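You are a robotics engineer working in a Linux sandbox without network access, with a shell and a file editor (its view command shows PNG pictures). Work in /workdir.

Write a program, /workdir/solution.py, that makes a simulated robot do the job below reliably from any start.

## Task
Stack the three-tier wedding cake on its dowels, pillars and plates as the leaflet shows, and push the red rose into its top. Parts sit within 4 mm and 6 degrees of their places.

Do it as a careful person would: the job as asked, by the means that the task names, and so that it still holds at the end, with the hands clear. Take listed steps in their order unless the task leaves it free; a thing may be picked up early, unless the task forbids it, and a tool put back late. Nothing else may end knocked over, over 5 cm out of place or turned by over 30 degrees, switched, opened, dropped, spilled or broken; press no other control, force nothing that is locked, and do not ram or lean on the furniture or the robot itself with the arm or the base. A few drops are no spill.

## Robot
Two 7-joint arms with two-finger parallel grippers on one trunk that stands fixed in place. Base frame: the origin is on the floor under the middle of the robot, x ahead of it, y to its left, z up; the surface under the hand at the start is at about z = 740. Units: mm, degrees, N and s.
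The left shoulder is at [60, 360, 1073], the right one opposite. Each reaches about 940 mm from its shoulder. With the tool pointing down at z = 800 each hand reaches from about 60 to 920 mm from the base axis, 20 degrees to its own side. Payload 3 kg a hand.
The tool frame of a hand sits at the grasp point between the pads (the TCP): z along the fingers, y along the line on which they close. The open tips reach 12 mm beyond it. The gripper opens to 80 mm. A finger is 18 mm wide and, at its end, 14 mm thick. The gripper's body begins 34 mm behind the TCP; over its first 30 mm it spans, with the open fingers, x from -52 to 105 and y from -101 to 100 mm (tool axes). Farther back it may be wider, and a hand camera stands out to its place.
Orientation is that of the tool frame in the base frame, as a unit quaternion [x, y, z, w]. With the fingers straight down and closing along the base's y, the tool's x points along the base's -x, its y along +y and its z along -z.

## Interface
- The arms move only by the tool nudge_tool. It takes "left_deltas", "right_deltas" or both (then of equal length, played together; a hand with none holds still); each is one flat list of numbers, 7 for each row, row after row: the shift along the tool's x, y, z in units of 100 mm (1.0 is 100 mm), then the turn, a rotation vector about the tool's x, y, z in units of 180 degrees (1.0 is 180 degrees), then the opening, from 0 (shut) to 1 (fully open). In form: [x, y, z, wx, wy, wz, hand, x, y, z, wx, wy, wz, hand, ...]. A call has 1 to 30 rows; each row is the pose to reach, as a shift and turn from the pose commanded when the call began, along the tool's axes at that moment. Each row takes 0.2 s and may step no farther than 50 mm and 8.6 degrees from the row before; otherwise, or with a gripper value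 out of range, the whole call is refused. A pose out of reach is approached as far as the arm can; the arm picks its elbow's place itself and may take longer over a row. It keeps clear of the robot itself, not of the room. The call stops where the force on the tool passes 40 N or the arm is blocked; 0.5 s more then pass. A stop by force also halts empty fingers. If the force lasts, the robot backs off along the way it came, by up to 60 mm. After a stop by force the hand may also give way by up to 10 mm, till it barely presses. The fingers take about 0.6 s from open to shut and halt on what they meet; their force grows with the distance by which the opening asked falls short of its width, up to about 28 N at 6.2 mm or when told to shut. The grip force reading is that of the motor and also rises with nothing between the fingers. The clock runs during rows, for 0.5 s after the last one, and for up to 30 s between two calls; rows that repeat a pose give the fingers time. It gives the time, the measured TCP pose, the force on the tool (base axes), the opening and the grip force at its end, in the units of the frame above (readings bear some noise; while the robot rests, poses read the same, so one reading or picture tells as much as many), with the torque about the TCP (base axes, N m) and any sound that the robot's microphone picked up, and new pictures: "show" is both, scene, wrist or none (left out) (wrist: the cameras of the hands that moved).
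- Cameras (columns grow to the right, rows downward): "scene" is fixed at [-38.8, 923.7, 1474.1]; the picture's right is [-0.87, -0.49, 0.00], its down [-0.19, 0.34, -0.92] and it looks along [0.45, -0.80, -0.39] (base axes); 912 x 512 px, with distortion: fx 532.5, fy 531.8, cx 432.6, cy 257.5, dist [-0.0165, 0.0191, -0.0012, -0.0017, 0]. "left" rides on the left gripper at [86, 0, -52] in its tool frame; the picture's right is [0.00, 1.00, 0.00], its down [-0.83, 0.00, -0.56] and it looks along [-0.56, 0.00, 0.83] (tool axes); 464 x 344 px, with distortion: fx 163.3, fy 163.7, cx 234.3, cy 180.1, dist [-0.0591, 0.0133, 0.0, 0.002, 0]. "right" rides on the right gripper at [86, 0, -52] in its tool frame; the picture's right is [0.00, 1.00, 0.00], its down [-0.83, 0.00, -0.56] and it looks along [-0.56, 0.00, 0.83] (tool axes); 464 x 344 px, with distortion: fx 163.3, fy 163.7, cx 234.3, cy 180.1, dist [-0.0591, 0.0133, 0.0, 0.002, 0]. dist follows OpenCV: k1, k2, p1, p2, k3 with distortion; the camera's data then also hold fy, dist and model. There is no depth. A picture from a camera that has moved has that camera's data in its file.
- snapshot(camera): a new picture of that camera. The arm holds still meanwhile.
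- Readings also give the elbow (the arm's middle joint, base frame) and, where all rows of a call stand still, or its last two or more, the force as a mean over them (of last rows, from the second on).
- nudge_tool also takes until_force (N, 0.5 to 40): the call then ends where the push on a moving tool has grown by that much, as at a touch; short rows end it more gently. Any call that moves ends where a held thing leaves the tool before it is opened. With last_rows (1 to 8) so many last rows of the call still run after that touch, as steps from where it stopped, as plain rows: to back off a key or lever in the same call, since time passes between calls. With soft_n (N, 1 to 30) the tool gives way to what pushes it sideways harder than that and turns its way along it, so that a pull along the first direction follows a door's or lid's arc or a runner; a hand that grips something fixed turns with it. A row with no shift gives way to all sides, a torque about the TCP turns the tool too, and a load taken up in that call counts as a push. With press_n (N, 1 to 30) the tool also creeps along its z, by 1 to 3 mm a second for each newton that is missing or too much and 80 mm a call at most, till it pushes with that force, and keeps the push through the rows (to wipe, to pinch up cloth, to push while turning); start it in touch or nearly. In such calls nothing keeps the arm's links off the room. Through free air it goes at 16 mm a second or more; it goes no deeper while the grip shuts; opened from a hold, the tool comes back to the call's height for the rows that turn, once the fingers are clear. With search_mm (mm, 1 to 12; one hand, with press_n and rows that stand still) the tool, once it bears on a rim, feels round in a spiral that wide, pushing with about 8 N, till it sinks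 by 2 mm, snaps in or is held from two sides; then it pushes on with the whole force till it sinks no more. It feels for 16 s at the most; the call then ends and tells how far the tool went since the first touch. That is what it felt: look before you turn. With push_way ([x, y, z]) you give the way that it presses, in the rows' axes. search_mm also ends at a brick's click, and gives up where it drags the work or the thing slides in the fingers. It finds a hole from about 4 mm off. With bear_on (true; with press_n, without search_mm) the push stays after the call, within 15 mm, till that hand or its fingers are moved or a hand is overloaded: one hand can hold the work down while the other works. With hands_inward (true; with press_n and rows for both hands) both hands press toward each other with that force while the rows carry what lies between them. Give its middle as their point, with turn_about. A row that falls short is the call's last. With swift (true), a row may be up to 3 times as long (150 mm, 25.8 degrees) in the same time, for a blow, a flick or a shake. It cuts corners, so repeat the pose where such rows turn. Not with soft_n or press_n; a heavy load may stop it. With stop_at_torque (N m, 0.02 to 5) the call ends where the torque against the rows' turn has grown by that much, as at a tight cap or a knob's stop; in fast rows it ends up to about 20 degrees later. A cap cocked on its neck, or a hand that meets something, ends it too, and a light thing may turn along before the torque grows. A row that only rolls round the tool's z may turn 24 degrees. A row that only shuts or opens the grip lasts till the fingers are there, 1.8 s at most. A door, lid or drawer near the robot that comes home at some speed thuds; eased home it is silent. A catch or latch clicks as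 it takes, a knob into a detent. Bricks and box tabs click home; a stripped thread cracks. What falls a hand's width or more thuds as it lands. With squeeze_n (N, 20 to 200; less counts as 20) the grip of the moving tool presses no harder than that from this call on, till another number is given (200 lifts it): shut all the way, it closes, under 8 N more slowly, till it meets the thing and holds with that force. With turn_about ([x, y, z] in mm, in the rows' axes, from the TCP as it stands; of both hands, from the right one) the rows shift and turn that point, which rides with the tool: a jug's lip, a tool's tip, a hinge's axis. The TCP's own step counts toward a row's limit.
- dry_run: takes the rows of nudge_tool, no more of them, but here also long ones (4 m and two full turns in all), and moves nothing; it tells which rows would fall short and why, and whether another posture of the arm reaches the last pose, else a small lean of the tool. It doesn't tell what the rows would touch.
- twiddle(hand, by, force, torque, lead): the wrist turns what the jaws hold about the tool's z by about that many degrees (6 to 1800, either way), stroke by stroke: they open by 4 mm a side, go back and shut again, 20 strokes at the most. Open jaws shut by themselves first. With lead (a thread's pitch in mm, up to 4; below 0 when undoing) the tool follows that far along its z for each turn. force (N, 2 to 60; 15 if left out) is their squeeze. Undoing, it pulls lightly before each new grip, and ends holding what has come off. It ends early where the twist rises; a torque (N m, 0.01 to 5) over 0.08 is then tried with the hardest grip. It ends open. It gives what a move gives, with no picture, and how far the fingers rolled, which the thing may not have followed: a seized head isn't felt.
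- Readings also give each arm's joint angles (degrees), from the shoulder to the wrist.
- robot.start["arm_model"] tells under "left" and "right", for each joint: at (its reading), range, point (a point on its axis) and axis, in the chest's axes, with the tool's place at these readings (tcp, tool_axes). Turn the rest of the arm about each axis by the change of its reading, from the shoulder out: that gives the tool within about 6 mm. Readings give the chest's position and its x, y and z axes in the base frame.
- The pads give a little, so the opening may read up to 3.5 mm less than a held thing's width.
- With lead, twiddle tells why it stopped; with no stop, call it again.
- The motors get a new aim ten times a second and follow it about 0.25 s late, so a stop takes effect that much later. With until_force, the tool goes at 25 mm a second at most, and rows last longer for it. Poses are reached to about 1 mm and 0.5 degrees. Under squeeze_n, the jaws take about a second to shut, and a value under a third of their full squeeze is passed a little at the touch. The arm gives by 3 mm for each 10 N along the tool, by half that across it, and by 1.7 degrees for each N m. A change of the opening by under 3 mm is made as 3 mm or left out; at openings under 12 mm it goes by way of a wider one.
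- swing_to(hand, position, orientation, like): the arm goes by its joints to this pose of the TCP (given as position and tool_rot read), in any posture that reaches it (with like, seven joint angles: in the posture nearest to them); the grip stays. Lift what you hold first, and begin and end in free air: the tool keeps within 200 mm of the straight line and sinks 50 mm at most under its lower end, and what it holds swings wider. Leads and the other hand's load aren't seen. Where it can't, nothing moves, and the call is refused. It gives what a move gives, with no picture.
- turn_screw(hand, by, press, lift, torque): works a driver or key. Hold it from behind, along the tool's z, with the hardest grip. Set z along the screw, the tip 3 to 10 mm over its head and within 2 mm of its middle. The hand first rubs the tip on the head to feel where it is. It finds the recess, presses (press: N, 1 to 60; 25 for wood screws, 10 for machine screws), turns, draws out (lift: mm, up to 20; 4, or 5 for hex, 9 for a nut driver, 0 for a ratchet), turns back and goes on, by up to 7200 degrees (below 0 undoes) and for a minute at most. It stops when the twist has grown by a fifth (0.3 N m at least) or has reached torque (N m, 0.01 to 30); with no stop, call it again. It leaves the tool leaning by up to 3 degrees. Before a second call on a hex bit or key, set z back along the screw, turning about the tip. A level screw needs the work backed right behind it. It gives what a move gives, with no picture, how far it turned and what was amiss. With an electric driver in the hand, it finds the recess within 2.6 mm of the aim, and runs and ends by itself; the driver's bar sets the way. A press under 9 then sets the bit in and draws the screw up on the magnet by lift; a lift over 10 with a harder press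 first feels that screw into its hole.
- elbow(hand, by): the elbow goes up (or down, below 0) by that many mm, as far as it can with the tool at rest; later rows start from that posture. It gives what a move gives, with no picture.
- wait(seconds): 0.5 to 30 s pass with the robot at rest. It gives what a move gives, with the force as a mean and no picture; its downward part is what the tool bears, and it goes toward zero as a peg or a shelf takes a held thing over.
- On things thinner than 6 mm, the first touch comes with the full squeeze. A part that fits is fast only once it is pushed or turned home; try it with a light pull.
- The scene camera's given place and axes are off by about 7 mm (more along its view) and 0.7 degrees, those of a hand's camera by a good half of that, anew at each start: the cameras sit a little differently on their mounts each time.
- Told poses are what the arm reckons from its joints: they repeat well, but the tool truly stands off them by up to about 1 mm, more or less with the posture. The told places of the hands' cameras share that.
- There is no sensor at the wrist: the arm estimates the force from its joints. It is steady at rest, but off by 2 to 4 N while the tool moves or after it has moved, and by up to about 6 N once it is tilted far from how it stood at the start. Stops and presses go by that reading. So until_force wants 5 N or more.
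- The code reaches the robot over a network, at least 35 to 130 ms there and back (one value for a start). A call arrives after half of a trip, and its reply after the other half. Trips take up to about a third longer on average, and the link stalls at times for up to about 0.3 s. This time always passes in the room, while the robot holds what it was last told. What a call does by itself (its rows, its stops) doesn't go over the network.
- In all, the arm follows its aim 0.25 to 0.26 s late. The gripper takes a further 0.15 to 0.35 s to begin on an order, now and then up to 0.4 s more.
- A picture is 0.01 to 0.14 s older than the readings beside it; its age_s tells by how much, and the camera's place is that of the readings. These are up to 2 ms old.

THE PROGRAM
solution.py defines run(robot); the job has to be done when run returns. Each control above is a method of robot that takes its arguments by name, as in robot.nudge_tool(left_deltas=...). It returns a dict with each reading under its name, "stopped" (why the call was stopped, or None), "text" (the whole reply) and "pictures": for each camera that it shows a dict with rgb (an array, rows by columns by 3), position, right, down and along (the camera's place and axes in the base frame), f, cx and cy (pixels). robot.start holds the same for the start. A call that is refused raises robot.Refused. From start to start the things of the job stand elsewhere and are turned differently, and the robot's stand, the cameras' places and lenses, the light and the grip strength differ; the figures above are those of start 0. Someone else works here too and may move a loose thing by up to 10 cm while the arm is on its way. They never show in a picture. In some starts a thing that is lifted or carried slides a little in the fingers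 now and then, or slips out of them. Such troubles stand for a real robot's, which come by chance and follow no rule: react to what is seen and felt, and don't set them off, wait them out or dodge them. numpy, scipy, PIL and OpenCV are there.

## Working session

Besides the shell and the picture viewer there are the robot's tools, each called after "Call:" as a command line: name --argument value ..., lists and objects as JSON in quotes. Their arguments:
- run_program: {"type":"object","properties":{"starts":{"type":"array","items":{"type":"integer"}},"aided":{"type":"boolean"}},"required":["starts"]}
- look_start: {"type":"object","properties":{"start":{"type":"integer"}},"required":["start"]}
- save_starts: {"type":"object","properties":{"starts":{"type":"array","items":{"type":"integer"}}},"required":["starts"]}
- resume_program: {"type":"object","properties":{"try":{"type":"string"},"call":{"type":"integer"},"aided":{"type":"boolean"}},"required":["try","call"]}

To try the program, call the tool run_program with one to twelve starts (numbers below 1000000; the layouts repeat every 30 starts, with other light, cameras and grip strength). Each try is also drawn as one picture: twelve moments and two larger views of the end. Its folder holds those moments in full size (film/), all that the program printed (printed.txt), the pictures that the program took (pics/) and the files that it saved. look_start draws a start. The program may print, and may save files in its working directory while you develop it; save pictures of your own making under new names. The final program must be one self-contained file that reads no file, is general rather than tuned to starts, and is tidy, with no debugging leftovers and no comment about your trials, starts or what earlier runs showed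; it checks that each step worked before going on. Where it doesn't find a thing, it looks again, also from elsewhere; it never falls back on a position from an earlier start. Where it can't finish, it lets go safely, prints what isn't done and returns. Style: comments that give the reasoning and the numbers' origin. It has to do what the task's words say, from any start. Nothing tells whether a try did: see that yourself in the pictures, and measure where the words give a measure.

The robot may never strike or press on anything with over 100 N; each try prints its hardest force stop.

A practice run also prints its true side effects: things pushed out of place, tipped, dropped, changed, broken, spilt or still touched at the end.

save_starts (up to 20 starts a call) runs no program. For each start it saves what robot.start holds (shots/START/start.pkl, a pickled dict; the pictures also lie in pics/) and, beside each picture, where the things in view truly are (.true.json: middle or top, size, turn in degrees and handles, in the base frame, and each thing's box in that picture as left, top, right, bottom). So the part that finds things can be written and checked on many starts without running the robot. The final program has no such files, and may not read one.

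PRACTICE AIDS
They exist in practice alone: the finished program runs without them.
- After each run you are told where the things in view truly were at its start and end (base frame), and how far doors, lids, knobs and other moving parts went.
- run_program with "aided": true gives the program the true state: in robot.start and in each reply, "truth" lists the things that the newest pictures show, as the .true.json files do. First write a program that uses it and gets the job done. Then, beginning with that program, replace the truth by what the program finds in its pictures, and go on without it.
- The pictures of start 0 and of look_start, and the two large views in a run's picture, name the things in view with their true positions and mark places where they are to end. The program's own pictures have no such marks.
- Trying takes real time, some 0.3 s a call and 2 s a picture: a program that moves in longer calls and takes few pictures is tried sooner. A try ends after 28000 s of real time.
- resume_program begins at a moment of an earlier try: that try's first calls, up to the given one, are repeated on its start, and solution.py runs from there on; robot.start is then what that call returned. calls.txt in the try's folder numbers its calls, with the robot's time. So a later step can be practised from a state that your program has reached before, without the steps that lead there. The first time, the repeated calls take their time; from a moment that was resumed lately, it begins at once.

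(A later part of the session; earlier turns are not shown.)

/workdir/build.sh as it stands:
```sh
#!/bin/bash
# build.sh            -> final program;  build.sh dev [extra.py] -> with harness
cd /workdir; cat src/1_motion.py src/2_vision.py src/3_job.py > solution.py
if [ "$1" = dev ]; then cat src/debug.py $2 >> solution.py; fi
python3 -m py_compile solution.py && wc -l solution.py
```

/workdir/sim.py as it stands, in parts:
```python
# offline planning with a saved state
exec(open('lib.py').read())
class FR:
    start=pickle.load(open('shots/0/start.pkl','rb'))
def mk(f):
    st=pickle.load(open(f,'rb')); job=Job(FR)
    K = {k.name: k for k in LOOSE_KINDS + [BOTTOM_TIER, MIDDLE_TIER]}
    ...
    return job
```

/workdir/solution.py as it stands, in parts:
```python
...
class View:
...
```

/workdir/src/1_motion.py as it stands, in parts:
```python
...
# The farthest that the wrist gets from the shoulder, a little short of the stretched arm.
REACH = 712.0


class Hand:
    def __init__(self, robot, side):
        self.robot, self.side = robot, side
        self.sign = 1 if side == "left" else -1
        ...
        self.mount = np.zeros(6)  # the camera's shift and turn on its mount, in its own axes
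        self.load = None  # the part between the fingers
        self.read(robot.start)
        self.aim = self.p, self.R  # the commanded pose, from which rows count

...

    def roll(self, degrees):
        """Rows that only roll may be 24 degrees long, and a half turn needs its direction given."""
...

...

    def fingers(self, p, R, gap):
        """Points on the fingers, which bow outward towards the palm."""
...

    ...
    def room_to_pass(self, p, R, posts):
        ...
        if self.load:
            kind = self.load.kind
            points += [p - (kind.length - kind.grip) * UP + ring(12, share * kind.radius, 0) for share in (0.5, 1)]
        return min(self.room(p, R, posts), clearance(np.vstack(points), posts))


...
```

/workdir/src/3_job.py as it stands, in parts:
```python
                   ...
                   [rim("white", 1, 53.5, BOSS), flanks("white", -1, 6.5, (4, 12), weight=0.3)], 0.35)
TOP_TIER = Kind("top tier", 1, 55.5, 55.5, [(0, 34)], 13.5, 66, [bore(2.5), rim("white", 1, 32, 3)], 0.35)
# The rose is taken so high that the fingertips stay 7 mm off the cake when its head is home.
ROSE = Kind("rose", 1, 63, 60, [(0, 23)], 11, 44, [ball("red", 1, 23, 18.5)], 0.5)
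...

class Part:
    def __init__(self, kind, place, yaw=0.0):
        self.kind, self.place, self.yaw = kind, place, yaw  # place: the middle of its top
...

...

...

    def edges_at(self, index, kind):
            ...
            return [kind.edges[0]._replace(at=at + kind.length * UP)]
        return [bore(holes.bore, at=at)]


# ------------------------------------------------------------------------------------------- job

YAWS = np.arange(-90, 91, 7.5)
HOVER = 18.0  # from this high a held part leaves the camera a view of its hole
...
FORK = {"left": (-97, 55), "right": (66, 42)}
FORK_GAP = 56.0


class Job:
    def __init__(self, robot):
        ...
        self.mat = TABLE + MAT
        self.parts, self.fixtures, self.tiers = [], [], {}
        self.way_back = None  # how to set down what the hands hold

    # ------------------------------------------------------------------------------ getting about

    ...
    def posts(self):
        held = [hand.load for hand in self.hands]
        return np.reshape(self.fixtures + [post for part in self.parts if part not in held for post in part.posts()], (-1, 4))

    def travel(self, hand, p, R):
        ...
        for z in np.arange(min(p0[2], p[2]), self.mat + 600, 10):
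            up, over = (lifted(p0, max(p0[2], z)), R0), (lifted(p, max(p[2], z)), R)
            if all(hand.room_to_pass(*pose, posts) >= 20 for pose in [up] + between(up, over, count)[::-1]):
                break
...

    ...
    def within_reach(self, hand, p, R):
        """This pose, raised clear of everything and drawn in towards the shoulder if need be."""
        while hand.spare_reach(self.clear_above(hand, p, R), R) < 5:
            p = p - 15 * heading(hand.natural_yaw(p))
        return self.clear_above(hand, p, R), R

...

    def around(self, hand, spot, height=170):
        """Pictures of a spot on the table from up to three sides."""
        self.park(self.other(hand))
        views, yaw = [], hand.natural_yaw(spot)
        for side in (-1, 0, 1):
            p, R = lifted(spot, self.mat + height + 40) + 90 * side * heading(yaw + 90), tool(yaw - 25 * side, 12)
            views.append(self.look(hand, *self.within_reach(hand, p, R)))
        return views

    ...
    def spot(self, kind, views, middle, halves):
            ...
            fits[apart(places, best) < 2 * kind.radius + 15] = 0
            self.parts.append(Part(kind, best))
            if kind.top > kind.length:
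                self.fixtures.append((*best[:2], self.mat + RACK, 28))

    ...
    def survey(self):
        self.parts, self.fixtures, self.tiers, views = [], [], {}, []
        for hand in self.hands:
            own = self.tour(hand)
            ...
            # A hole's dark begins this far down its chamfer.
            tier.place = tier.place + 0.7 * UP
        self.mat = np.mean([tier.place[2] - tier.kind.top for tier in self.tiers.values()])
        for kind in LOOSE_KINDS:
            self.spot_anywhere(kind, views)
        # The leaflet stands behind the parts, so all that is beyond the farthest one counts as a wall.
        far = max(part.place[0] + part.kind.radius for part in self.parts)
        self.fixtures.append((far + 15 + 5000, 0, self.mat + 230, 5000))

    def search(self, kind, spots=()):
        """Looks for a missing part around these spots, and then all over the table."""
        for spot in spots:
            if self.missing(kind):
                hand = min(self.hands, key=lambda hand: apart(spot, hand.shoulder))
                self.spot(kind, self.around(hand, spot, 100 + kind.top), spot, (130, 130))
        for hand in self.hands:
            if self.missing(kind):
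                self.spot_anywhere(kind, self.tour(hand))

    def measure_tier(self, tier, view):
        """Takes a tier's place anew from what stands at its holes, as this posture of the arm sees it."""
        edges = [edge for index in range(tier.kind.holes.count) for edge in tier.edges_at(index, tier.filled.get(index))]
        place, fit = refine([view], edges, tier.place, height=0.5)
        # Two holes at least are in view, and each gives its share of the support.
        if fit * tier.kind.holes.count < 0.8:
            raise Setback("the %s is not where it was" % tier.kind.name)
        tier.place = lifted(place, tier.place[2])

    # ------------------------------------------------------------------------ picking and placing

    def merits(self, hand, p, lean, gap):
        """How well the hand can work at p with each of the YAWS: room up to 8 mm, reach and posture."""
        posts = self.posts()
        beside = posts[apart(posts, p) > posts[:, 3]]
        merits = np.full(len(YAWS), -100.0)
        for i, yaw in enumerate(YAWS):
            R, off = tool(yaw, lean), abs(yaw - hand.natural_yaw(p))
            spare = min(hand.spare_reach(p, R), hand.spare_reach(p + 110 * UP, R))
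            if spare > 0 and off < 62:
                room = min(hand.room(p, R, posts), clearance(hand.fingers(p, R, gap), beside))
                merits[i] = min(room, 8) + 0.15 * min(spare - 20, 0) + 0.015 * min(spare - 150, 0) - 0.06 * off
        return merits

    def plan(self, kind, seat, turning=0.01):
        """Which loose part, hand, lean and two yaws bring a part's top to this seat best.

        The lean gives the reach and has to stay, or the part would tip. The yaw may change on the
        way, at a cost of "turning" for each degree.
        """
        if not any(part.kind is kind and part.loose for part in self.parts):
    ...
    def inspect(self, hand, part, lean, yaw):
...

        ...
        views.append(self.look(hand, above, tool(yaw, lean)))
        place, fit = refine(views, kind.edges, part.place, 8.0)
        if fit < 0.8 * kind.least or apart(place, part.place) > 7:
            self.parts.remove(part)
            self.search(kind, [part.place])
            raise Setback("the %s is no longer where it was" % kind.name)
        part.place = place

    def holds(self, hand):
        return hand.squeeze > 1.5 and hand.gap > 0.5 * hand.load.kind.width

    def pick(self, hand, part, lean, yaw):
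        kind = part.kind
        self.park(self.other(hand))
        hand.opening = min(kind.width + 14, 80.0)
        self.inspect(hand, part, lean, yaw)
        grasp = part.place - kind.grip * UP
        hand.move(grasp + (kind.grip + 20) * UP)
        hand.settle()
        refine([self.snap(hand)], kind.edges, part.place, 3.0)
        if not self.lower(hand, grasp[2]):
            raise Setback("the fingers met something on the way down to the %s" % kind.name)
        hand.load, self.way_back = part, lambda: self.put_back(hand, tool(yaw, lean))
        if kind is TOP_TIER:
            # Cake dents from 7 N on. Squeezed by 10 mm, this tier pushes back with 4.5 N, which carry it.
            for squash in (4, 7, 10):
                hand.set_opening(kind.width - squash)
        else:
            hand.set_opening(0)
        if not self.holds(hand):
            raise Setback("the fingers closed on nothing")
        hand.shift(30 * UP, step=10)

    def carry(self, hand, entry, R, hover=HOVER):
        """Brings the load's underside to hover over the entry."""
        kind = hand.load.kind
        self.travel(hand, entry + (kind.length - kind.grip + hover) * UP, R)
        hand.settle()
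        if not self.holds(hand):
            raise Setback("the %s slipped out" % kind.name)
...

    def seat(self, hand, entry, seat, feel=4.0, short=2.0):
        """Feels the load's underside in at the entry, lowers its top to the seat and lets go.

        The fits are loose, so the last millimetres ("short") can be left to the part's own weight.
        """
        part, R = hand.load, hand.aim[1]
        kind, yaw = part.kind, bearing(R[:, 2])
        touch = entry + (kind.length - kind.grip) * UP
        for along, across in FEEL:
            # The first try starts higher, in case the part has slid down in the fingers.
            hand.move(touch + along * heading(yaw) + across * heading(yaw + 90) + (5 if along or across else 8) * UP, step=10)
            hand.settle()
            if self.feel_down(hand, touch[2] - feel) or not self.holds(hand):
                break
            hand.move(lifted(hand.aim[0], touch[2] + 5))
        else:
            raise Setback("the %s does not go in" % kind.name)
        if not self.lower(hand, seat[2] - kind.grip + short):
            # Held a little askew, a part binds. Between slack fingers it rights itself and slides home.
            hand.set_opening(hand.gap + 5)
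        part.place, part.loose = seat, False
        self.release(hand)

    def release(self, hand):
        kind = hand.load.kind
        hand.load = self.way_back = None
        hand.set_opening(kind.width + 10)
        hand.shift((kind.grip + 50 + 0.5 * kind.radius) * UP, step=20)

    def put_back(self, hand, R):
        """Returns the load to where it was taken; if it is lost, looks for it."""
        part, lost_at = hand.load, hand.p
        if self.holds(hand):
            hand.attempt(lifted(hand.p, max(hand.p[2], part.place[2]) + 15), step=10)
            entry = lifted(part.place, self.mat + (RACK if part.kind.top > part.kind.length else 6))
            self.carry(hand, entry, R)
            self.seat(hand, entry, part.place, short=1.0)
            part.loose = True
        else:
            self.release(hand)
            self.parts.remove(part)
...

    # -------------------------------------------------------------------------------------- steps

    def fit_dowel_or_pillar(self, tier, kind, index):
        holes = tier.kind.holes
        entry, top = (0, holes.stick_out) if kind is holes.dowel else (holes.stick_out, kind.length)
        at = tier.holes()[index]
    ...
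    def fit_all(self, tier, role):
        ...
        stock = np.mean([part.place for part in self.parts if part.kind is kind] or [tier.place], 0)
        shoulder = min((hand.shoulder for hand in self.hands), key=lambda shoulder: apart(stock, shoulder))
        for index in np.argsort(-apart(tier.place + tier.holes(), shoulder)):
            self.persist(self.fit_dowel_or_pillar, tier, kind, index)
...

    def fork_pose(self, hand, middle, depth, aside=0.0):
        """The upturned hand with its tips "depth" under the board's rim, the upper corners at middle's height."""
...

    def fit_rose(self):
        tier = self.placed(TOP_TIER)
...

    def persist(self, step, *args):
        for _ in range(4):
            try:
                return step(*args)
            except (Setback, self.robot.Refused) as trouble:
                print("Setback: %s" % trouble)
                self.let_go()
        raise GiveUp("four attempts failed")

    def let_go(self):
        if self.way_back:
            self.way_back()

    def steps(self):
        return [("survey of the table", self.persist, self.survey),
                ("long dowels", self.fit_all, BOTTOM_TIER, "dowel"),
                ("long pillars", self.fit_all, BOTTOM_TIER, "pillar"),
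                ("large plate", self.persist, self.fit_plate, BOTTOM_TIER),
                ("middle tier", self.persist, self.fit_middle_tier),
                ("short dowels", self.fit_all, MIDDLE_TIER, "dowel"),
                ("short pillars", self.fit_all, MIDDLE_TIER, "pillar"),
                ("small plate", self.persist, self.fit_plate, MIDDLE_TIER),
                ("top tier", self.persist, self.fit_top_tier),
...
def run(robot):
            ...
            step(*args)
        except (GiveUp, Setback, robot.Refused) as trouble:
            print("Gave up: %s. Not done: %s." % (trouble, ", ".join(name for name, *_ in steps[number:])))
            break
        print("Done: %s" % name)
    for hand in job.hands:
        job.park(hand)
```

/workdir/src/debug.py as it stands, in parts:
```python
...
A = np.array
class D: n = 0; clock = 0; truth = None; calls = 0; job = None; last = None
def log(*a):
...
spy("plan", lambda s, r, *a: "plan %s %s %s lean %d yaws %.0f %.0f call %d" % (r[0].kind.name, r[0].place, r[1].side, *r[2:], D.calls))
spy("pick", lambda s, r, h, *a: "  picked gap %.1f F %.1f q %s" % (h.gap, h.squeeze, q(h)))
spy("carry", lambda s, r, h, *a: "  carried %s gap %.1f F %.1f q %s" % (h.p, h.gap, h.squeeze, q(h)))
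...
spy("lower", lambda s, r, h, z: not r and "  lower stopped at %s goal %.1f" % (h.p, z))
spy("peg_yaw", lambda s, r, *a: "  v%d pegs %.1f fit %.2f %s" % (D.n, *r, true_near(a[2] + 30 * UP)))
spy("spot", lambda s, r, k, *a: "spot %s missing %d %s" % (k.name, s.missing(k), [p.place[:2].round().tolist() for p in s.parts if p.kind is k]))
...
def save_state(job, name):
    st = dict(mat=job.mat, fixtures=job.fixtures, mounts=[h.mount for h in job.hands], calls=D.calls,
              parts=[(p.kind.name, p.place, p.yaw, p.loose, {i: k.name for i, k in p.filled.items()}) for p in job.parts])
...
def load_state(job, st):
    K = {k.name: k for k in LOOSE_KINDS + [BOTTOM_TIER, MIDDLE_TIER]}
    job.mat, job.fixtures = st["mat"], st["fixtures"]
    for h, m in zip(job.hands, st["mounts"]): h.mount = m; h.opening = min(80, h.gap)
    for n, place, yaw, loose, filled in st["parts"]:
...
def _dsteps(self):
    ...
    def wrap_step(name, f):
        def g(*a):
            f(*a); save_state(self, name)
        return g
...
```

```bash
cd /workdir; cp -r src src_036; python3 - <<'E'
import re
def sub(s,a,b):
    assert s.count(a)==1,(s.count(a),a); return s.replace(a,b)
m=open('src/1_motion.py').read()
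m=sub(m,'''REACH = 712.0
''','''REACH = 712.0
# How far the fingers' lowest edge lies under the TCP at a lean of 30 degrees: 12 cos + 9 sin.
TIP = 15.0
# How far a part can slide down in the fingers and still be held: from the TCP to that edge.
SLIDE = TIP
''')
m=sub(m,'''        self.load = None  # the part between the fingers
''','''        self.load, self.grip = None, 0.0  # the part between the fingers, and its top's height over the TCP
''')
m=sub(m,'''    def roll(self, degrees):''','''    def holds(self):
        """Empty fingers at rest read no force, unless they have shut on each other."""
        return self.squeeze > 0.5 and self.gap > 0.5 * self.load.kind.width

    def roll(self, degrees):''')
m=sub(m,'''    def fingers(self, p, R, gap):''','''    def drawn_in(self, p, R):
        """This pose, moved on the level towards the shoulder until the arm reaches it."""
        while self.spare_reach(p, R) < 0 and apart(p, self.shoulder) > 400:
            p = p - 5 * heading(self.natural_yaw(p))
        return p, R

    def fingers(self, p, R, gap):''')
m=sub(m,'''            kind = self.load.kind
            points += [p - (kind.length - kind.grip) * UP + ring(12, share * kind.radius, 0) for share in (0.5, 1)]
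''','''            underside = p - (self.load.kind.length - self.grip + SLIDE) * UP
            points += [underside + ring(12, share * self.load.kind.radius, 0) for share in (0.5, 1)]
''')
open('src/1_motion.py','w').write(m)

s=open('src/3_job.py').read()
s=sub(s,'''TOP_TIER = Kind("top tier", 1, 55.5, 55.5, [(0, 34)], 13.5, 66, [bore(2.5), rim("white", 1, 32, 3)], 0.35)
''','''# The top tier is taken as deep as the palm allows. In the fingers, its pink ribbon shows its height.
TOP_TIER = Kind("top tier", 1, 55.5, 55.5, [(0, 34)], 17, 66, [bore(2.5), rim("white", 1, 32, 3)], 0.45)
RIBBON = [foot("red", -1, 33, 39.5), foot("red", 1, 33, 50.5)]
''')
s=sub(s,'''        return [bore(holes.bore, at=at)]
''','''        return [bore(holes.bore, at=at)]

    def edges(self):
        """Of a tier: what shows at all its holes, as they are filled."""
        return [edge for index in range(self.kind.holes.count) for edge in self.edges_at(index, self.filled.get(index))]
''')
s=sub(s,'''FORK_GAP = 56.0
''','''FORK_GAP = 56.0  # wide for a steady seat, yet the fingers still get 9 mm under the board's rim
# The hands do not quite face each other, so the board turns by 3 degrees as it slides off them.
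FORK_TWIST = 3.0
''')
s=sub(s,'''        self.parts, self.fixtures, self.tiers = [], [], {}
        self.way_back = None  # how to set down what the hands hold
''','''        self.parts, self.fixtures, self.tiers = [], [], {}
        self.far = 0.0  # how far ahead parts have been found
        self.way_back = None  # how to set down what the hands hold
''')
s=sub(s,'''        held = [hand.load for hand in self.hands]
        return np.reshape(self.fixtures + [post for part in self.parts if part not in held for post in part.posts()], (-1, 4))
''','''        """All that is in the way. The leaflet stands behind the parts, so beyond them counts as a wall."""
        wall = [(self.far + 15 + 5000, 0, self.mat + 230, 5000)] if self.far else []
        standing = [part for part in self.parts if part not in (self.left.load, self.right.load)]
        return np.reshape(wall + self.fixtures + [post for part in standing for post in part.posts()], (-1, 4))
''')
s=sub(s,'''            up, over = (lifted(p0, max(p0[2], z)), R0), (lifted(p, max(p[2], z)), R)
''','''            up, over = hand.drawn_in(lifted(p0, max(p0[2], z)), R0), hand.drawn_in(lifted(p, max(p[2], z)), R)
''')
s=sub(s,'''        while hand.spare_reach(self.clear_above(hand, p, R), R) < 5:
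            p = p - 15 * heading(hand.natural_yaw(p))
''','''        while hand.spare_reach(self.clear_above(hand, p, R), R) < 5 and apart(p, hand.shoulder) > 400:
            p = p - 15 * heading(hand.natural_yaw(p))
''')
s=sub(s,'''    def around(self, hand, spot, height=170):
        """Pictures of a spot on the table from up to three sides."""
        self.park(self.other(hand))
        views, yaw = [], hand.natural_yaw(spot)
        for side in (-1, 0, 1):
            p, R = lifted(spot, self.mat + height + 40) + 90 * side * heading(yaw + 90), tool(yaw - 25 * side, 12)
''','''    def nearest(self, spot):
        return min(self.hands, key=lambda hand: apart(spot, hand.shoulder))

    def around(self, hand, spot):
        """Pictures of a spot from three sides, high enough to show all within 130 mm of it."""
        self.park(self.other(hand))
        hand.opening, views, yaw = 80.0, [], hand.natural_yaw(spot)
        for side in (-1, 0, 1):
            p, R = spot + 135 * UP + 90 * side * heading(yaw + 90), tool(yaw - 25 * side, 12)
''')
s=sub(s,'''            self.parts.append(Part(kind, best))
''','''            self.parts.append(Part(kind, best))
            self.far = max(self.far, best[0] + kind.radius)
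''')
s=sub(s,'''        self.parts, self.fixtures, self.tiers, views = [], [], {}, []
''','''        self.parts, self.fixtures, self.tiers, self.far, views = [], [], {}, 0.0, []
''')
s=sub(s,'''            tier.place = tier.place + 0.7 * UP
''','''            tier.place = tier.place + 0.7 * UP
            self.far = max(self.far, tier.place[0] + tier.kind.radius)
''')
s=sub(s,'''        # The leaflet stands behind the parts, so all that is beyond the farthest one counts as a wall.
        far = max(part.place[0] + part.kind.radius for part in self.parts)
        self.fixtures.append((far + 15 + 5000, 0, self.mat + 230, 5000))
''','')
a=s.index('    def search(self, kind'); b=s.index('    # ------------------------------------------------------------------------ picking and placing')
s=s[:a]+'''    def search(self, kind, spots=()):
        """Looks for a missing part around these spots, and then all over the table."""
        for spot in spots:
            if self.missing(kind):
                spot = lifted(spot, self.mat + kind.top)
                self.spot(kind, self.around(self.nearest(spot), spot), spot, (130, 130))
        for hand in self.hands:
            if self.missing(kind):
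                self.spot_anywhere(kind, self.tour(hand))

    def look_for(self, part, *spots):
        """Forgets where a part was and finds it anew."""
        self.parts.remove(part)
        self.search(part.kind, [part.place, *spots])

    def look_for_tier(self, tier):
        """Finds a tier that has been shoved by up to 110 mm; all that is stacked with it has gone along."""
        views = self.around(self.nearest(tier.place), tier.place)
        place, twist = tier.place, 0.0
        for reach, step, turns in ((110, 2.5, np.arange(-15, 16, 3)), (3, 0.5, np.arange(-2, 2.1, 0.5))):
            places, twists = grid(place, (reach, reach, 0), step), twist + turns
            fits = np.array([np.mean([support(view, [edge._replace(at=turn(UP, by) @ edge.at) for edge in tier.edges()], places)
                                      for view in views], 0) for by in twists])
            best = np.unravel_index(fits.argmax(), fits.shape)
            twist, place = twists[best[0]], places[best[1]]
        if fits.max() < 0.5:
            raise Setback("the %s is not to be found" % tier.kind.name)
        old = tier.place
        for part in self.parts:
            if apart(part.place, old) < tier.kind.radius:
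                part.place, part.yaw = place + turn(UP, twist) @ (part.place - old), part.yaw + twist

    def measure_tier(self, tier, view):
        """Takes a tier's place anew from what stands at its holes, as this posture of the arm sees it."""
        place, fit = refine([view], tier.edges(), tier.place, height=0.5)
        # Two holes at least are in view, and each gives its share of the support.
        if fit * tier.kind.holes.count < 0.8:
            self.let_go()
            self.look_for_tier(tier)
            raise Setback("the %s is no longer where it was" % tier.kind.name)
        tier.place = lifted(place, tier.place[2])

'''+s[b:]
a=s.index('        place, fit = refine(views, kind.edges, part.place, 8.0)'); b=s.index('    def carry(self')
s=s[:a]+'''        place, fit = refine(views, kind.edges, part.place, 8.0)
        if fit < 0.8 * kind.least or apart(place, part.place) > 7:
            self.look_for(part)
            raise Setback("the %s is no longer where it was" % kind.name)
        part.place = place

    def pick(self, hand, part, lean, yaw):
        kind = part.kind
        self.park(self.other(hand))
        hand.opening = min(kind.width + 14, 80.0)
        self.inspect(hand, part, lean, yaw)
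        hand.move(part.place + (TIP + 5) * UP)
        hand.settle()
        # A last look before the fingers go down among the parts. So close, the edges show less well.
        if refine([self.snap(hand)], kind.edges, part.place, 3.0)[1] < 0.6 * kind.least:
            hand.shift(100 * UP)
            self.look_for(part)
            raise Setback("the %s is no longer where it was" % kind.name)
        if not self.lower(hand, part.place[2] - kind.grip):
            raise Setback("the fingers met something on the way down to the %s" % kind.name)
        hand.load, hand.grip, self.way_back = part, kind.grip, lambda: self.put_back(hand, tool(yaw, lean))
        if kind is TOP_TIER:
            # Cake dents from 7 N on, a squash of 13 mm for this tier, and on something soft the jaws may
            # swing 8 mm past their mark before they come to rest. The 5 mm that remain carry it.
            for _ in range(3):
                hand.set_opening(kind.width - 5)
        else:
            hand.set_opening(0)
        if not hand.holds():
            raise Setback("the fingers closed on nothing")
        hand.shift(30 * UP, step=10)

'''+s[b:]
s=sub(s,'''        self.travel(hand, entry + (kind.length - kind.grip + hover) * UP, R)
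        hand.settle()
        if not self.holds(hand):''','''        self.travel(hand, entry + (kind.length - hand.grip + HOVER) * UP, R)
        hand.settle()
        if not hand.holds():''')
s=sub(s,"def carry(self, hand, entry, R, hover=HOVER):","def carry(self, hand, entry, R):")
a=s.index('    def seat(self'); b=s.index('    # -------------------------------------------------------------------------------------- steps')
s=s[:a]+'''    def seat(self, hand, entry, seat, feel=4.0, short=2.0):
        """Feels the load's underside in at the entry, lowers its top to the seat and lets go.

        The fits are loose, so the last millimetres ("short") can be left to the part's own weight.
        """
        part = hand.load
        kind, yaw, start = part.kind, bearing(hand.aim[1][:, 2]), hand.aim[0][2]
        for along, across in FEEL:
            hand.move(lifted(entry + along * heading(yaw) + across * heading(yaw + 90), start), step=10)
            hand.settle()
            if self.feel_down(hand, entry[2] + kind.length - hand.grip - feel):
                break
            # A touch that comes early tells that the part has slid down in the fingers.
            hand.grip = min(hand.grip, entry[2] + kind.length - hand.p[2])
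            start = entry[2] + kind.length - hand.grip + 5
            hand.move(lifted(hand.aim[0], start))
        else:
            raise Setback("the %s does not go in" % kind.name)
        if not hand.holds():
            raise Setback("the %s slipped out" % kind.name)
        binds = not self.lower(hand, seat[2] - hand.grip + short)
        if binds:
            # Held a little askew, a part binds. Between slack fingers it rights itself and slides on.
            hand.set_opening(kind.width + 3)
        part.place, part.loose = seat, False
        self.release(hand)
        if binds:
            self.press_home(hand, part)

    def release(self, hand):
        """Opens and rises to where the camera sees the whole part."""
        kind = hand.load.kind
        hand.load = self.way_back = None
        hand.set_opening(kind.width + 10)
        hand.attempt(hand.aim[0] + (hand.grip + 50 + 0.5 * kind.radius) * UP, step=20)

    def press_home(self, hand, part):
        """Shut fingers come down to where the part's top belongs, so they touch it only if it stands proud."""
        above, opening = hand.aim[0], hand.opening
        hand.set_opening(0)
        self.lower(hand, part.place[2] + TIP + 0.5)
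        hand.attempt(above, step=20)
        hand.set_opening(opening)

    def put_back(self, hand, R):
        """Returns the load to where it was taken; if it is lost, looks for it."""
        part, lost_at, held = hand.load, hand.p, hand.holds()
        if held:
            self.travel(hand, part.place + (RACK + SLIDE - hand.grip) * UP, R)
            hand.settle()
            self.lower(hand, part.place[2] - hand.grip + 1)
        self.release(hand)
        if not held:
            self.look_for(part, lost_at)

    def confirm(self, hand, part, edges, place, least):
        """Checks that a part is at its seat; if not, presses it home and looks again, also from the sides."""
        p, R = hand.aim
        yaw = bearing(R[:, 2])
        for attempt, side in enumerate((0, 0, 1, -1)):
            if attempt == 1:
                self.press_home(hand, part)
            pose = self.within_reach(hand, p + 50 * side * heading(yaw + 90), tool(yaw - 15 * side, 30))
            view = self.look(hand, *pose) if side else self.snap(hand)
            seen, fit = refine([view], edges, place, 4.0)
            if fit > least and apart(seen, place) < 4:
                return view
        # It may well be there, only askew, so the hands have to keep clear of the seat all the same.
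        self.fixtures += part.posts()
        self.look_for(part)
        if self.missing(part.kind):
            raise GiveUp("the %s is neither at its place nor on the table" % part.kind.name)
        raise Setback("the %s did not stay at its place" % part.kind.name)

'''+s[b:]
s=sub(s,'''        holes = tier.kind.holes
        entry, top =''','''        if tier.filled.get(index) is kind:
            return
        holes = tier.kind.holes
        entry, top =''')
s=sub(s,'''        shoulder = min((hand.shoulder for hand in self.hands), key=lambda shoulder: apart(stock, shoulder))
        for index in np.argsort(-apart(tier.place + tier.holes(), shoulder)):''','''        for index in np.argsort(-apart(tier.place + tier.holes(), self.nearest(stock).shoulder)):''')
a=s.index('    def fork_pose(self'); b=s.index('    def fit_rose(self')
s=s[:a]+'''    def fork_pose(self, hand, middle, depth, twist=0.0, aside=0.0):
        """The hand with its fingertips "depth" inside the board's rim and their upper edge at middle's height.

        The hand is upturned, so that its camera is above the fingers and out of the table's way.
        """
        yaw, lean = np.add(FORK[hand.side], (twist, 0))
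        R = tool(yaw, lean, 180)
        return middle + (depth - half_chord(MIDDLE_TIER)) * heading(yaw) + aside * heading(yaw + 90) - R @ [9, 0, 12], R

    def fork(self, middles, shift, depth, step, twist=0.0):
        """Both hands to where their sloping fingers bear the board's rim, shifted from these places."""
        slopes = {hand: np.tan(np.radians(FORK[hand.side][1])) for hand in self.hands}
        go({hand: [self.fork_pose(hand, middle + shift - depth / slopes[hand] * UP, depth, twist)]
            for hand, middle in middles.items()}, step=step)

    def enter_fork(self, tier, plate):
        """Turns both hands over beside the tier; returns where each one's camera has the board's middle."""
        self.park(self.right)
        self.way_back, middles = self.leave_fork, {}
        for hand in self.hands:
            yaw, lean = FORK[hand.side]
            hand.opening = FORK_GAP
            p, R = self.fork_pose(hand, tier.place + 40 * UP, -15)
            # The camera sweeps round with the roll, so it is done high up and away from the tier.
            self.travel(hand, lifted(p - 65 * heading(yaw), self.mat + 270), tool(yaw, lean))
            hand.roll(-180 * hand.sign)
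            if hand is self.left:
                # This hand sets the board's place, and it measures both ends of the way with the same errors.
                view = self.look(hand, *self.fork_pose(hand, plate.place + 60 * UP, -15))
                place, fit = refine([view], LARGE_PLATE.edges, plate.place, 4.0)
                if fit < 0.8 * LARGE_PLATE.least:
                    self.let_go()
                    self.look_for_tier(self.tiers[BOTTOM_TIER.name])
                    raise Setback("the large plate is no longer where it was")
                plate.place = place
            self.measure_tier(tier, self.look(hand, p, R))
            middles[hand] = tier.place - MIDDLE_TIER.length * UP
        return middles

    def carry_on_fork(self, tier, middles, way):
        """Slides the fingers under the board, which overhangs its stand, and brings it over the boss."""
        trail = []

        def stage(*move):
            trail.append(move)
            self.fork(middles, *move)

        def retrace():
            while trail:
                self.fork(middles, *trail.pop())
            self.leave_fork()

        def check(shift):
            # From this close the camera has one hole in view, which gives a third of the support.
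            if refine([self.snap(self.left)], tier.edges(), tier.place + shift)[1] < 0.15:
                raise Setback("the middle tier does not ride on the fingers")

        # Each stage: the board's shift, the fingers' depth under its rim, and the length of a row.
        self.way_back = retrace
        stage(23 * UP, -6, 25)
        stage(-7 * UP, -6, 8)
        stage(0 * UP, 8, 4)
        stage(14 * UP, 9, 3)
        check(12 * UP)
        # At 41 mm over the plate the fingertips pass its rim with room to spare; at 23 mm the socket is
        # just above the boss.
        stage(78 * UP, 9, 10)
        stage((way[2] + 41) * UP, 9, 15)
        stage(way + 41 * UP, 9, 15)
        check(way + 39 * UP)
        stage(way + 23 * UP, 9, 5, FORK_TWIST)
        self.way_back = self.leave_fork

    def slip_off_fork(self, seats):
        """One hand after the other backs out, 1.5 mm over the plate, and the board slides down its fingers.

        The right hand goes first, so that the left holds the board in place while the boss enters. The
        right also edges aside, which offsets the push of its slanting fingers across the left's line.
        """
        overhang = half_chord(LARGE_PLATE) - half_chord(MIDDLE_TIER)
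        for hand in (self.right, self.left):
            lean = np.radians(FORK[hand.side][1])
            for depth, step in ((7, 1.5), (5, 1.5), (3, 1.5), (1, 1.5), (-3, 1.5), (-20, 8)):
                # The finger, 18 mm wide, stands on its lower edge over the plate or leans over its rim.
                rise = 1.5 + min(18 * np.sin(lean), (overhang + max(depth, -3)) * np.tan(lean))
                aside = min(3.0, 0.5 * (9 - depth)) if hand is self.right else 0.0
                hand.attempt(*self.fork_pose(hand, seats[hand] + rise * UP, depth, FORK_TWIST, aside), step=step, hold=2)
        play({hand: [self.fork_pose(hand, seat + 125 * UP, -40)] for hand, seat in seats.items()})

    def leave_fork(self):
        """Turns the hands back, high up on their own sides, where the wrists have the range for it."""
        for hand in self.hands:
            if (hand.R @ LENS)[2] > 60:
                spot = np.array([640.0, 200.0 * hand.sign, self.mat + 340])
                self.travel(hand, spot, tool(0.8 * FORK[hand.side][0], 46, 180))
                hand.roll(180 * hand.sign)
            self.park(hand)
        self.way_back = None

    def fit_middle_tier(self):
        tier, plate = self.tiers[MIDDLE_TIER.name], self.placed(LARGE_PLATE)
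        if not tier.loose:
            return
        middles = self.enter_fork(tier, plate)
        way = plate.place - BOSS * UP - middles[self.left]
        self.carry_on_fork(tier, middles, way)
        self.slip_off_fork({hand: middle + way for hand, middle in middles.items()})
        tier.place, tier.loose = middles[self.left] + way + MIDDLE_TIER.length * UP, False
        for hand in self.hands:
            seen = hole_pattern(self.snap(hand), MIDDLE_TIER.holes, tier.place[2])
            if seen and apart(seen[0], tier.place) < 4:
                tier.place, tier.yaw = seen
                return self.leave_fork()
        raise GiveUp("the middle tier does not sit on its boss")

    def fit_top_tier(self):
        plate = self.placed(SMALL_PLATE)
        seat = plate.place + (TOP_TIER.length - BOSS) * UP
        part, hand, lean, first, yaw = self.plan(TOP_TIER, seat, turning=0.2)
        self.pick(hand, part, lean, first)
        self.carry(hand, plate.place, tool(yaw, lean))
        # So light a grip gives way before a touch is felt, so the picture has to tell of a slide.
        tops = grid(hand.p + (TOP_TIER.grip - 5) * UP, (0, 0, SLIDE), 0.5)
        fits = support(self.snap(hand), RIBBON, tops, 3.0)
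        if fits.max() < 0.25:
            raise Setback("the top tier does not show in the fingers")
        hand.grip = tops[fits.argmax(), 2] - hand.p[2]
        self.seat(hand, plate.place, seat)
        self.confirm(hand, part, TOP_TIER.edges[:1], seat, 0.5)

'''+s[b:]
s=sub(s,'''class Part:
''','''def half_chord(kind):
    """How far from a round part's middle the two spread fingers of the fork meet its rim."""
    return np.sqrt(kind.radius ** 2 - (FORK_GAP / 2) ** 2)


class Part:
''')
a=s.index('    def persist(self'); b=s.index('    def steps(self')
s=s[:a]+'''    def persist(self, step, *args):
        for _ in range(5):
            try:
                self.let_go()
                return step(*args)
            except (Setback, self.robot.Refused) as trouble:
                print("Setback: %s" % trouble)
        raise GiveUp("five attempts failed")

    def let_go(self):
        if self.way_back:
            self.way_back()

    def stand_back(self):
        """Sets down whatever is held and takes both hands away from the cake."""
        for action, *args in ((self.let_go,), (self.park, self.left), (self.park, self.right)):
            try:
                action(*args)
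            except (Setback, self.robot.Refused) as trouble:
                print("Setback: %s" % trouble)

'''+s[b:]
s=sub(s,'''        except (GiveUp, Setback, robot.Refused) as trouble:
            print("Gave up''','''        except Exception as trouble:  # whatever it is, the hands still have to come clear
            print("Gave up''')
s=sub(s,'''    for hand in job.hands:
        job.park(hand)
''','''    job.stand_back()
''')
open('src/3_job.py','w').write(s)
d=open('src/debug.py').read()
d=d.replace('fixtures=job.fixtures,','fixtures=job.fixtures, far=job.far,').replace('''    job.mat, job.fixtures = st["mat"], st["fixtures"]
''','''    job.mat, job.fixtures, job.far = st["mat"], [f for f in st["fixtures"] if f[3] < 1000], st.get("far", 914)
''')
d=d.replace('''            f(*a); save_state(self, name)''','''            try: f(*a)
            except Exception as e:
                if not isinstance(e, (GiveUp, Setback)): log(traceback.format_exc())
                raise
            save_state(self, name)''')
d=d.replace('spy("peg_yaw"','spy("press_home", lambda s, r, h, p: "  pressed home " + p.kind.name)\nspy("release", lambda s, r, h: abs(h.grip - D.grip0) > 0.01 and "  grip was %.1f" % h.grip)\nspy("peg_yaw"')
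d=d.replace('spy("pick", lambda s, r, h, *a: "','spy("pick", lambda s, r, h, *a: setattr(D, "grip0", h.grip) or "').replace("class D: n = 0;","class D: grip0 = 0; n = 0;")
open('src/debug.py','w').write(d)
t=open('sim.py').read().replace('job.mat, job.fixtures = st["mat"], st["fixtures"]','job.mat, job.fixtures, job.far = st["mat"], [f for f in st["fixtures"] if f[3] < 1000], st.get("far", 914)')
open('sim.py','w').write(t)
E
./build.sh; cat t_survey.py | head -40; python3 -m pyflakes solution.py 2>&1 | head
```

```text
1185 solution.py
import sys,os,pickle,numpy as np
exec(''.join(open('src/'+f).read() for f in('1_motion.py','2_vision.py','3_job.py')))
np.set_printoptions(suppress=True,precision=2,linewidth=200);A=np.array
class H:
    def __init__(s):s.mount=np.zeros(6)
def load(f,h=None):
    d=pickle.load(open(f,'rb'))
    if h is None:h=H();h.mount=d['o']['mount']
    h.p=A([x for k,x in d['o'].items() if k.endswith('t_position')][0],float);v=View(h,d['cam']);v.o=d['o'];v.name=f.split('/')[-1][:-4];return v
if __name__=='__main__':
  import time
  for run in(1,2,4,5):
    j=Job.__new__(Job);j.parts,j.fixtures,j.tiers,j.mat=[],[],{},750.;V=[];t=time.time()
    for s in 'lr':
        h=H();vs=[load(f'runs/023_start{run}/S{s}{i}.pkl',h) for i in range(3)];j.spot_tiers(vs);print(calibrate(h,vs,list(j.tiers.values())),h.mount,[(t.place,round(t.yaw,1)) for t in j.tiers.values()]);V+=vs
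    V.append(load(f'runs/023_start{run}/D0a.pkl',h))
    for k in LOOSE_KINDS:j.spot_anywhere(k,V)
    print([(p.kind.name[:7],*p.place[:2].astype(int).tolist()) for p in j.parts],time.time()-t)
python3.13: No module named pyflakes
```

```bash
cd /workdir; ls; ls src; wc -l src/*; cat build.sh; cat src/1_motion.py
```

```text
__pycache__
build.sh
fake.py
kinds.py
lg.sh
lib.py
mont.py
old
pe.py
pics
runs
shots
sim.py
solution.py
src
src_036
start0
t1.py
t2.py
t_pad.py
t_prof.py
t_ref.py
t_survey.py
v
x1.py
x2.py
x3.py
x4.py
x5.py
x6.py
1_motion.py
2_vision.py
3_job.py
a_motion.py
dbg.py
debug.py
m2.py
v2.py
  246 src/1_motion.py
  222 src/2_vision.py
  717 src/3_job.py
  153 src/a_motion.py
   11 src/dbg.py
  113 src/debug.py
  166 src/m2.py
  115 src/v2.py
 1743 total
#!/bin/bash
# build.sh            -> final program;  build.sh dev [extra.py] -> with harness
cd /workdir; cat src/1_motion.py src/2_vision.py src/3_job.py > solution.py
if [ "$1" = dev ]; then cat src/debug.py $2 >> solution.py; fi
python3 -m py_compile solution.py && wc -l solution.py
"""Stacks the three-tier wedding cake as the leaflet shows and pushes the rose into its top.

The hand cameras first survey the table and calibrate themselves on the holes in the tiers. Each
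part is then looked at from two sides, carried over the stack and felt into its place, and a picture
confirms that it stands there. The middle tier is too wide for a gripper and too soft to be pressed,
so both hands lift it by its board. Units are mm, degrees and N, in the base frame.
"""
from collections import namedtuple
from itertools import permutations

import cv2
import numpy as np
from scipy.ndimage import map_coordinates
from scipy.optimize import least_squares
from scipy.spatial.transform import Rotation

UP = np.array([0.0, 0.0, 1.0])


class Setback(Exception):
    """Something went wrong that a new attempt at the same step may put right."""


class GiveUp(Exception):
    """Going on would only do damage."""


# ------------------------------------------------------------------------------------- geometry

def turn(axis, degrees):
    return Rotation.from_rotvec(np.radians(degrees) * np.asarray(axis, float)).as_matrix()


def heading(degrees):
    return np.array([np.cos(np.radians(degrees)), np.sin(np.radians(degrees)), 0.0])


def bearing(v):
    return np.degrees(np.arctan2(v[1], v[0]))


def wrap(degrees, period=360.0):
    return (degrees + period / 2) % period - period / 2


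def apart(a, b):
    """Distance as seen from above."""
    return np.hypot(a[..., 0] - b[0], a[..., 1] - b[1])


def lifted(p, z):
    return np.array([p[0], p[1], z], float)


def ring(count, radius, yaw):
    return np.array([radius * heading(yaw + 360 * i / count) for i in range(count)])


def tool(yaw, lean, roll=0.0):
    """Fingers pointing down, tipped forward by lean towards yaw. Unrolled, the camera is behind them."""
    return turn(UP, yaw) @ turn([0, -1, 0], lean) @ np.diag([-1.0, 1.0, -1.0]) @ turn(UP, roll)


def angle_between(a, b):
    return np.degrees(Rotation.from_matrix(a.T @ b).magnitude())


def between(a, b, count):
    """Even steps from pose a (left out) to pose b."""
    spin = Rotation.from_matrix(a[1].T @ b[1]).as_rotvec()
    return [(a[0] + s * (b[0] - a[0]), a[1] @ Rotation.from_rotvec(s * spin).as_matrix())
            for s in np.arange(1, count + 1) / count]


def block(*spans):
    """Points on the faces of a box, at most 12 mm apart so that no dowel fits between them."""
    axes = [np.linspace(a, b, 2 + int(abs(b - a) / 12)) for a, b in spans]
    points = np.stack(np.meshgrid(*axes, indexing="ij"), -1).reshape(-1, 3)
    return points[((points == points.min(0)) | (points == points.max(0))).any(1)]


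def clearance(points, posts):
    """Least distance from points to upright cylinders, given as x, y, top and radius."""
    posts = np.reshape(posts, (-1, 4))
    beside = np.hypot(points[:, :1] - posts[:, 0], points[:, 1:2] - posts[:, 1]) - posts[:, 3]
    above = points[:, 2:] - posts[:, 2]
    inside = np.minimum(np.maximum(beside, above), 0)
    return (np.hypot(np.maximum(beside, 0), np.maximum(above, 0)) + inside).min(initial=1000)


# ------------------------------------------------------------------------------------------ arms

# The camera's place on the gripper and the gripper's shape, in tool axes: palm, flange and camera.
LENS = np.array([86.0, 0.0, -52.0])
BODY = np.vstack([block((-20, 20), (-101, 101), (-82, -34)),
                  block((-52, 52), (-52, 52), (-160, -85))[::2],
                  block((-52, 20), (-52, 52), (-85, -46))[::2],
                  block((-10, 12), (-30, 30), (-25, 0)) @ turn([0, -1, 0], 34).T + LENS])
# The farthest that the wrist gets from the shoulder, a little short of the stretched arm.
REACH = 712.0
# How far the fingers' lowest edge lies under the TCP at a lean of 30 degrees: 12 cos + 9 sin.
TIP = 15.0
# How far a part can slide down in the fingers and still be held: from the TCP to that edge.
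SLIDE = TIP


class Hand:
    def __init__(self, robot, side):
        self.robot, self.side = robot, side
        self.sign = 1 if side == "left" else -1
        self.shoulder = np.array([60.0, 360.0 * self.sign, 1073.0])
        self.opening = 80.0
        self.mount = np.zeros(6)  # the camera's shift and turn on its mount, in its own axes
        self.load, self.grip = None, 0.0  # the part between the fingers, and its top's height over the TCP
        self.read(robot.start)
        self.aim = self.p, self.R  # the commanded pose, from which rows count

    def read(self, reply):
        self.p = np.array(reply[self.side + "_position"], float)
        self.R = Rotation.from_quat(reply[self.side + "_tool_rot"]).as_matrix()
        self.gap = reply[self.side + "_finger_gap"]
        self.squeeze = reply[self.side + "_grasp_force"]

    def rows(self, poses):
        p0, R0 = self.aim
        rows = [[*R0.T @ (p - p0) / 100, *Rotation.from_matrix(R0.T @ R).as_rotvec() / np.pi, self.opening / 80]
                for p, R in poses]
        return np.ravel(rows).tolist()

    def attempt(self, p, R=None, **options):
        """Moves in a straight line; returns why the arm stopped short, or None."""
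        return play({self: [(p, self.aim[1] if R is None else R)]}, **options)

    def move(self, p, R=None, **options):
        go({self: [(p, self.aim[1] if R is None else R)]}, **options)

    def shift(self, by, **options):
        self.move(self.aim[0] + by, **options)

    def settle(self):
        """In free air, takes out what the arm stands off its aim."""
        p, R = self.aim
        if np.linalg.norm(self.p - p) > 0.5 or angle_between(self.R, R) > 0.3:
            self.aim = self.p, self.R
            self.move(p, R)

    def set_opening(self, mm):
        self.opening = min(mm, 80.0)
        self.attempt(self.aim[0], hold=3)

    def holds(self):
        """Empty fingers at rest read no force, unless they have shut on each other."""
        return self.squeeze > 0.5 and self.gap > 0.5 * self.load.kind.width

    def roll(self, degrees):
        """Rows that only roll may be 24 degrees long, and a half turn needs its direction given."""
        p, R = self.aim
        count = int(np.ceil(abs(degrees) / 22.5))
        for part in np.array_split(np.arange(1, count + 1), int(np.ceil(count / 4))):
            if send({self: [(p, R @ turn(UP, degrees * i / count)) for i in part]}):
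                raise Setback("the %s wrist does not turn that far" % self.side)

    def natural_yaw(self, p):
        return bearing(p - self.shoulder)

    def wrist(self, p, R):
        """By the arm's model the last joint is 207 mm behind the TCP and the wrist 88 mm off its axis."""
        z = R[:, 2]
        flange = p - 207 * z
        back = self.shoulder - flange
        back -= (back @ z) * z
        return flange + 88 * back / np.linalg.norm(back)

    def spare_reach(self, p, R):
        return REACH - np.linalg.norm(self.wrist(p, R) - self.shoulder)

    def drawn_in(self, p, R):
        """This pose, moved on the level towards the shoulder until the arm reaches it."""
        while self.spare_reach(p, R) < 0 and apart(p, self.shoulder) > 400:
            p = p - 5 * heading(self.natural_yaw(p))
        return p, R

    def fingers(self, p, R, gap):
        """Points on the fingers, which bow outward towards the palm."""
        pieces = [block((-9, 9), (s * (gap / 2 + inner), s * (gap / 2 + outer)), z) for s in (-1, 1)
                  for inner, outer, z in ((0, 14, (-8, 12)), (8, 24, (-18, -8)), (14, 36, (-34, -18)))]
        return np.vstack(pieces) @ R.T + p

    def room(self, p, R, posts):
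        """Clearance of the gripper's body, the wrist and the forearm, the last two as balls of 65 mm."""
        wrist = self.wrist(p, R)
        across = np.cross(R[:, 2], wrist - p)
        arm = [wrist + d * across / np.linalg.norm(across) for d in (-50, 0, 50)]
        arm += [wrist + s * (self.shoulder + 250 * UP - wrist) for s in (0.1, 0.2, 0.3)]
        return min(clearance(BODY @ R.T + p, posts), clearance(np.array(arm), posts) - 65)

    def room_to_pass(self, p, R, posts):
        """Clearance of all that moves with the hand: body, fingers and the underside of its load."""
        points = [self.fingers(p, R, max(self.gap, self.opening))]
        if self.load:
            underside = p - (self.load.kind.length - self.grip + SLIDE) * UP
            points += [underside + ring(12, share * self.load.kind.radius, 0) for share in (0.5, 1)]
        return min(self.room(p, R, posts), clearance(np.vstack(points), posts))


def send(paths, **options):
    """One call of nudge_tool; returns why it ended short of its last row, or None."""
    rows = {hand.side + "_deltas": hand.rows(path) for hand, path in paths.items()}
    reply = next(iter(paths)).robot.nudge_tool(**rows, **options)
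    stopped = reply["stopped"]
    for hand, path in paths.items():
        hand.read(reply)
        hand.aim = path[-1]
        # A row out of reach ends the call without a stop; contact alone bends the arm by less.
        if np.linalg.norm(hand.p - hand.aim[0]) > 6 or angle_between(hand.R, hand.aim[1]) > 2.5:
            stopped = stopped or "the %s arm fell short" % hand.side
    if stopped:
        for hand in paths:
            hand.aim = hand.p, hand.R
    return stopped


def play(routes, step=45.0, hold=1, **options):
    """Takes one or both hands through their poses in step, in rows of that many mm and 7.5 degrees."""
    paths = {hand: [hand.aim] for hand in routes}
    for ends in zip(*routes.values()):
        legs = [(path[-1], end) for path, end in zip(paths.values(), ends)]
        count = max(max(np.linalg.norm(b[0] - a[0]) / step, angle_between(a[1], b[1]) / 7.5) for a, b in legs)
        for path, (a, b) in zip(paths.values(), legs):
            if count > 1e-3:
                path += between(a, b, int(np.ceil(count - 1e-3)))
            # The arm follows a row late, so it rests at each pose lest it cut the corner.
            path += [b] * hold
    for first in range(1, len(path), 30):
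        stopped = send({hand: path[first:first + 30] for hand, path in paths.items()}, **options)
        if stopped:
            return stopped
    return None


def go(routes, **options):
    stopped = play(routes, **options)
    if stopped:
        raise Setback(stopped)
```

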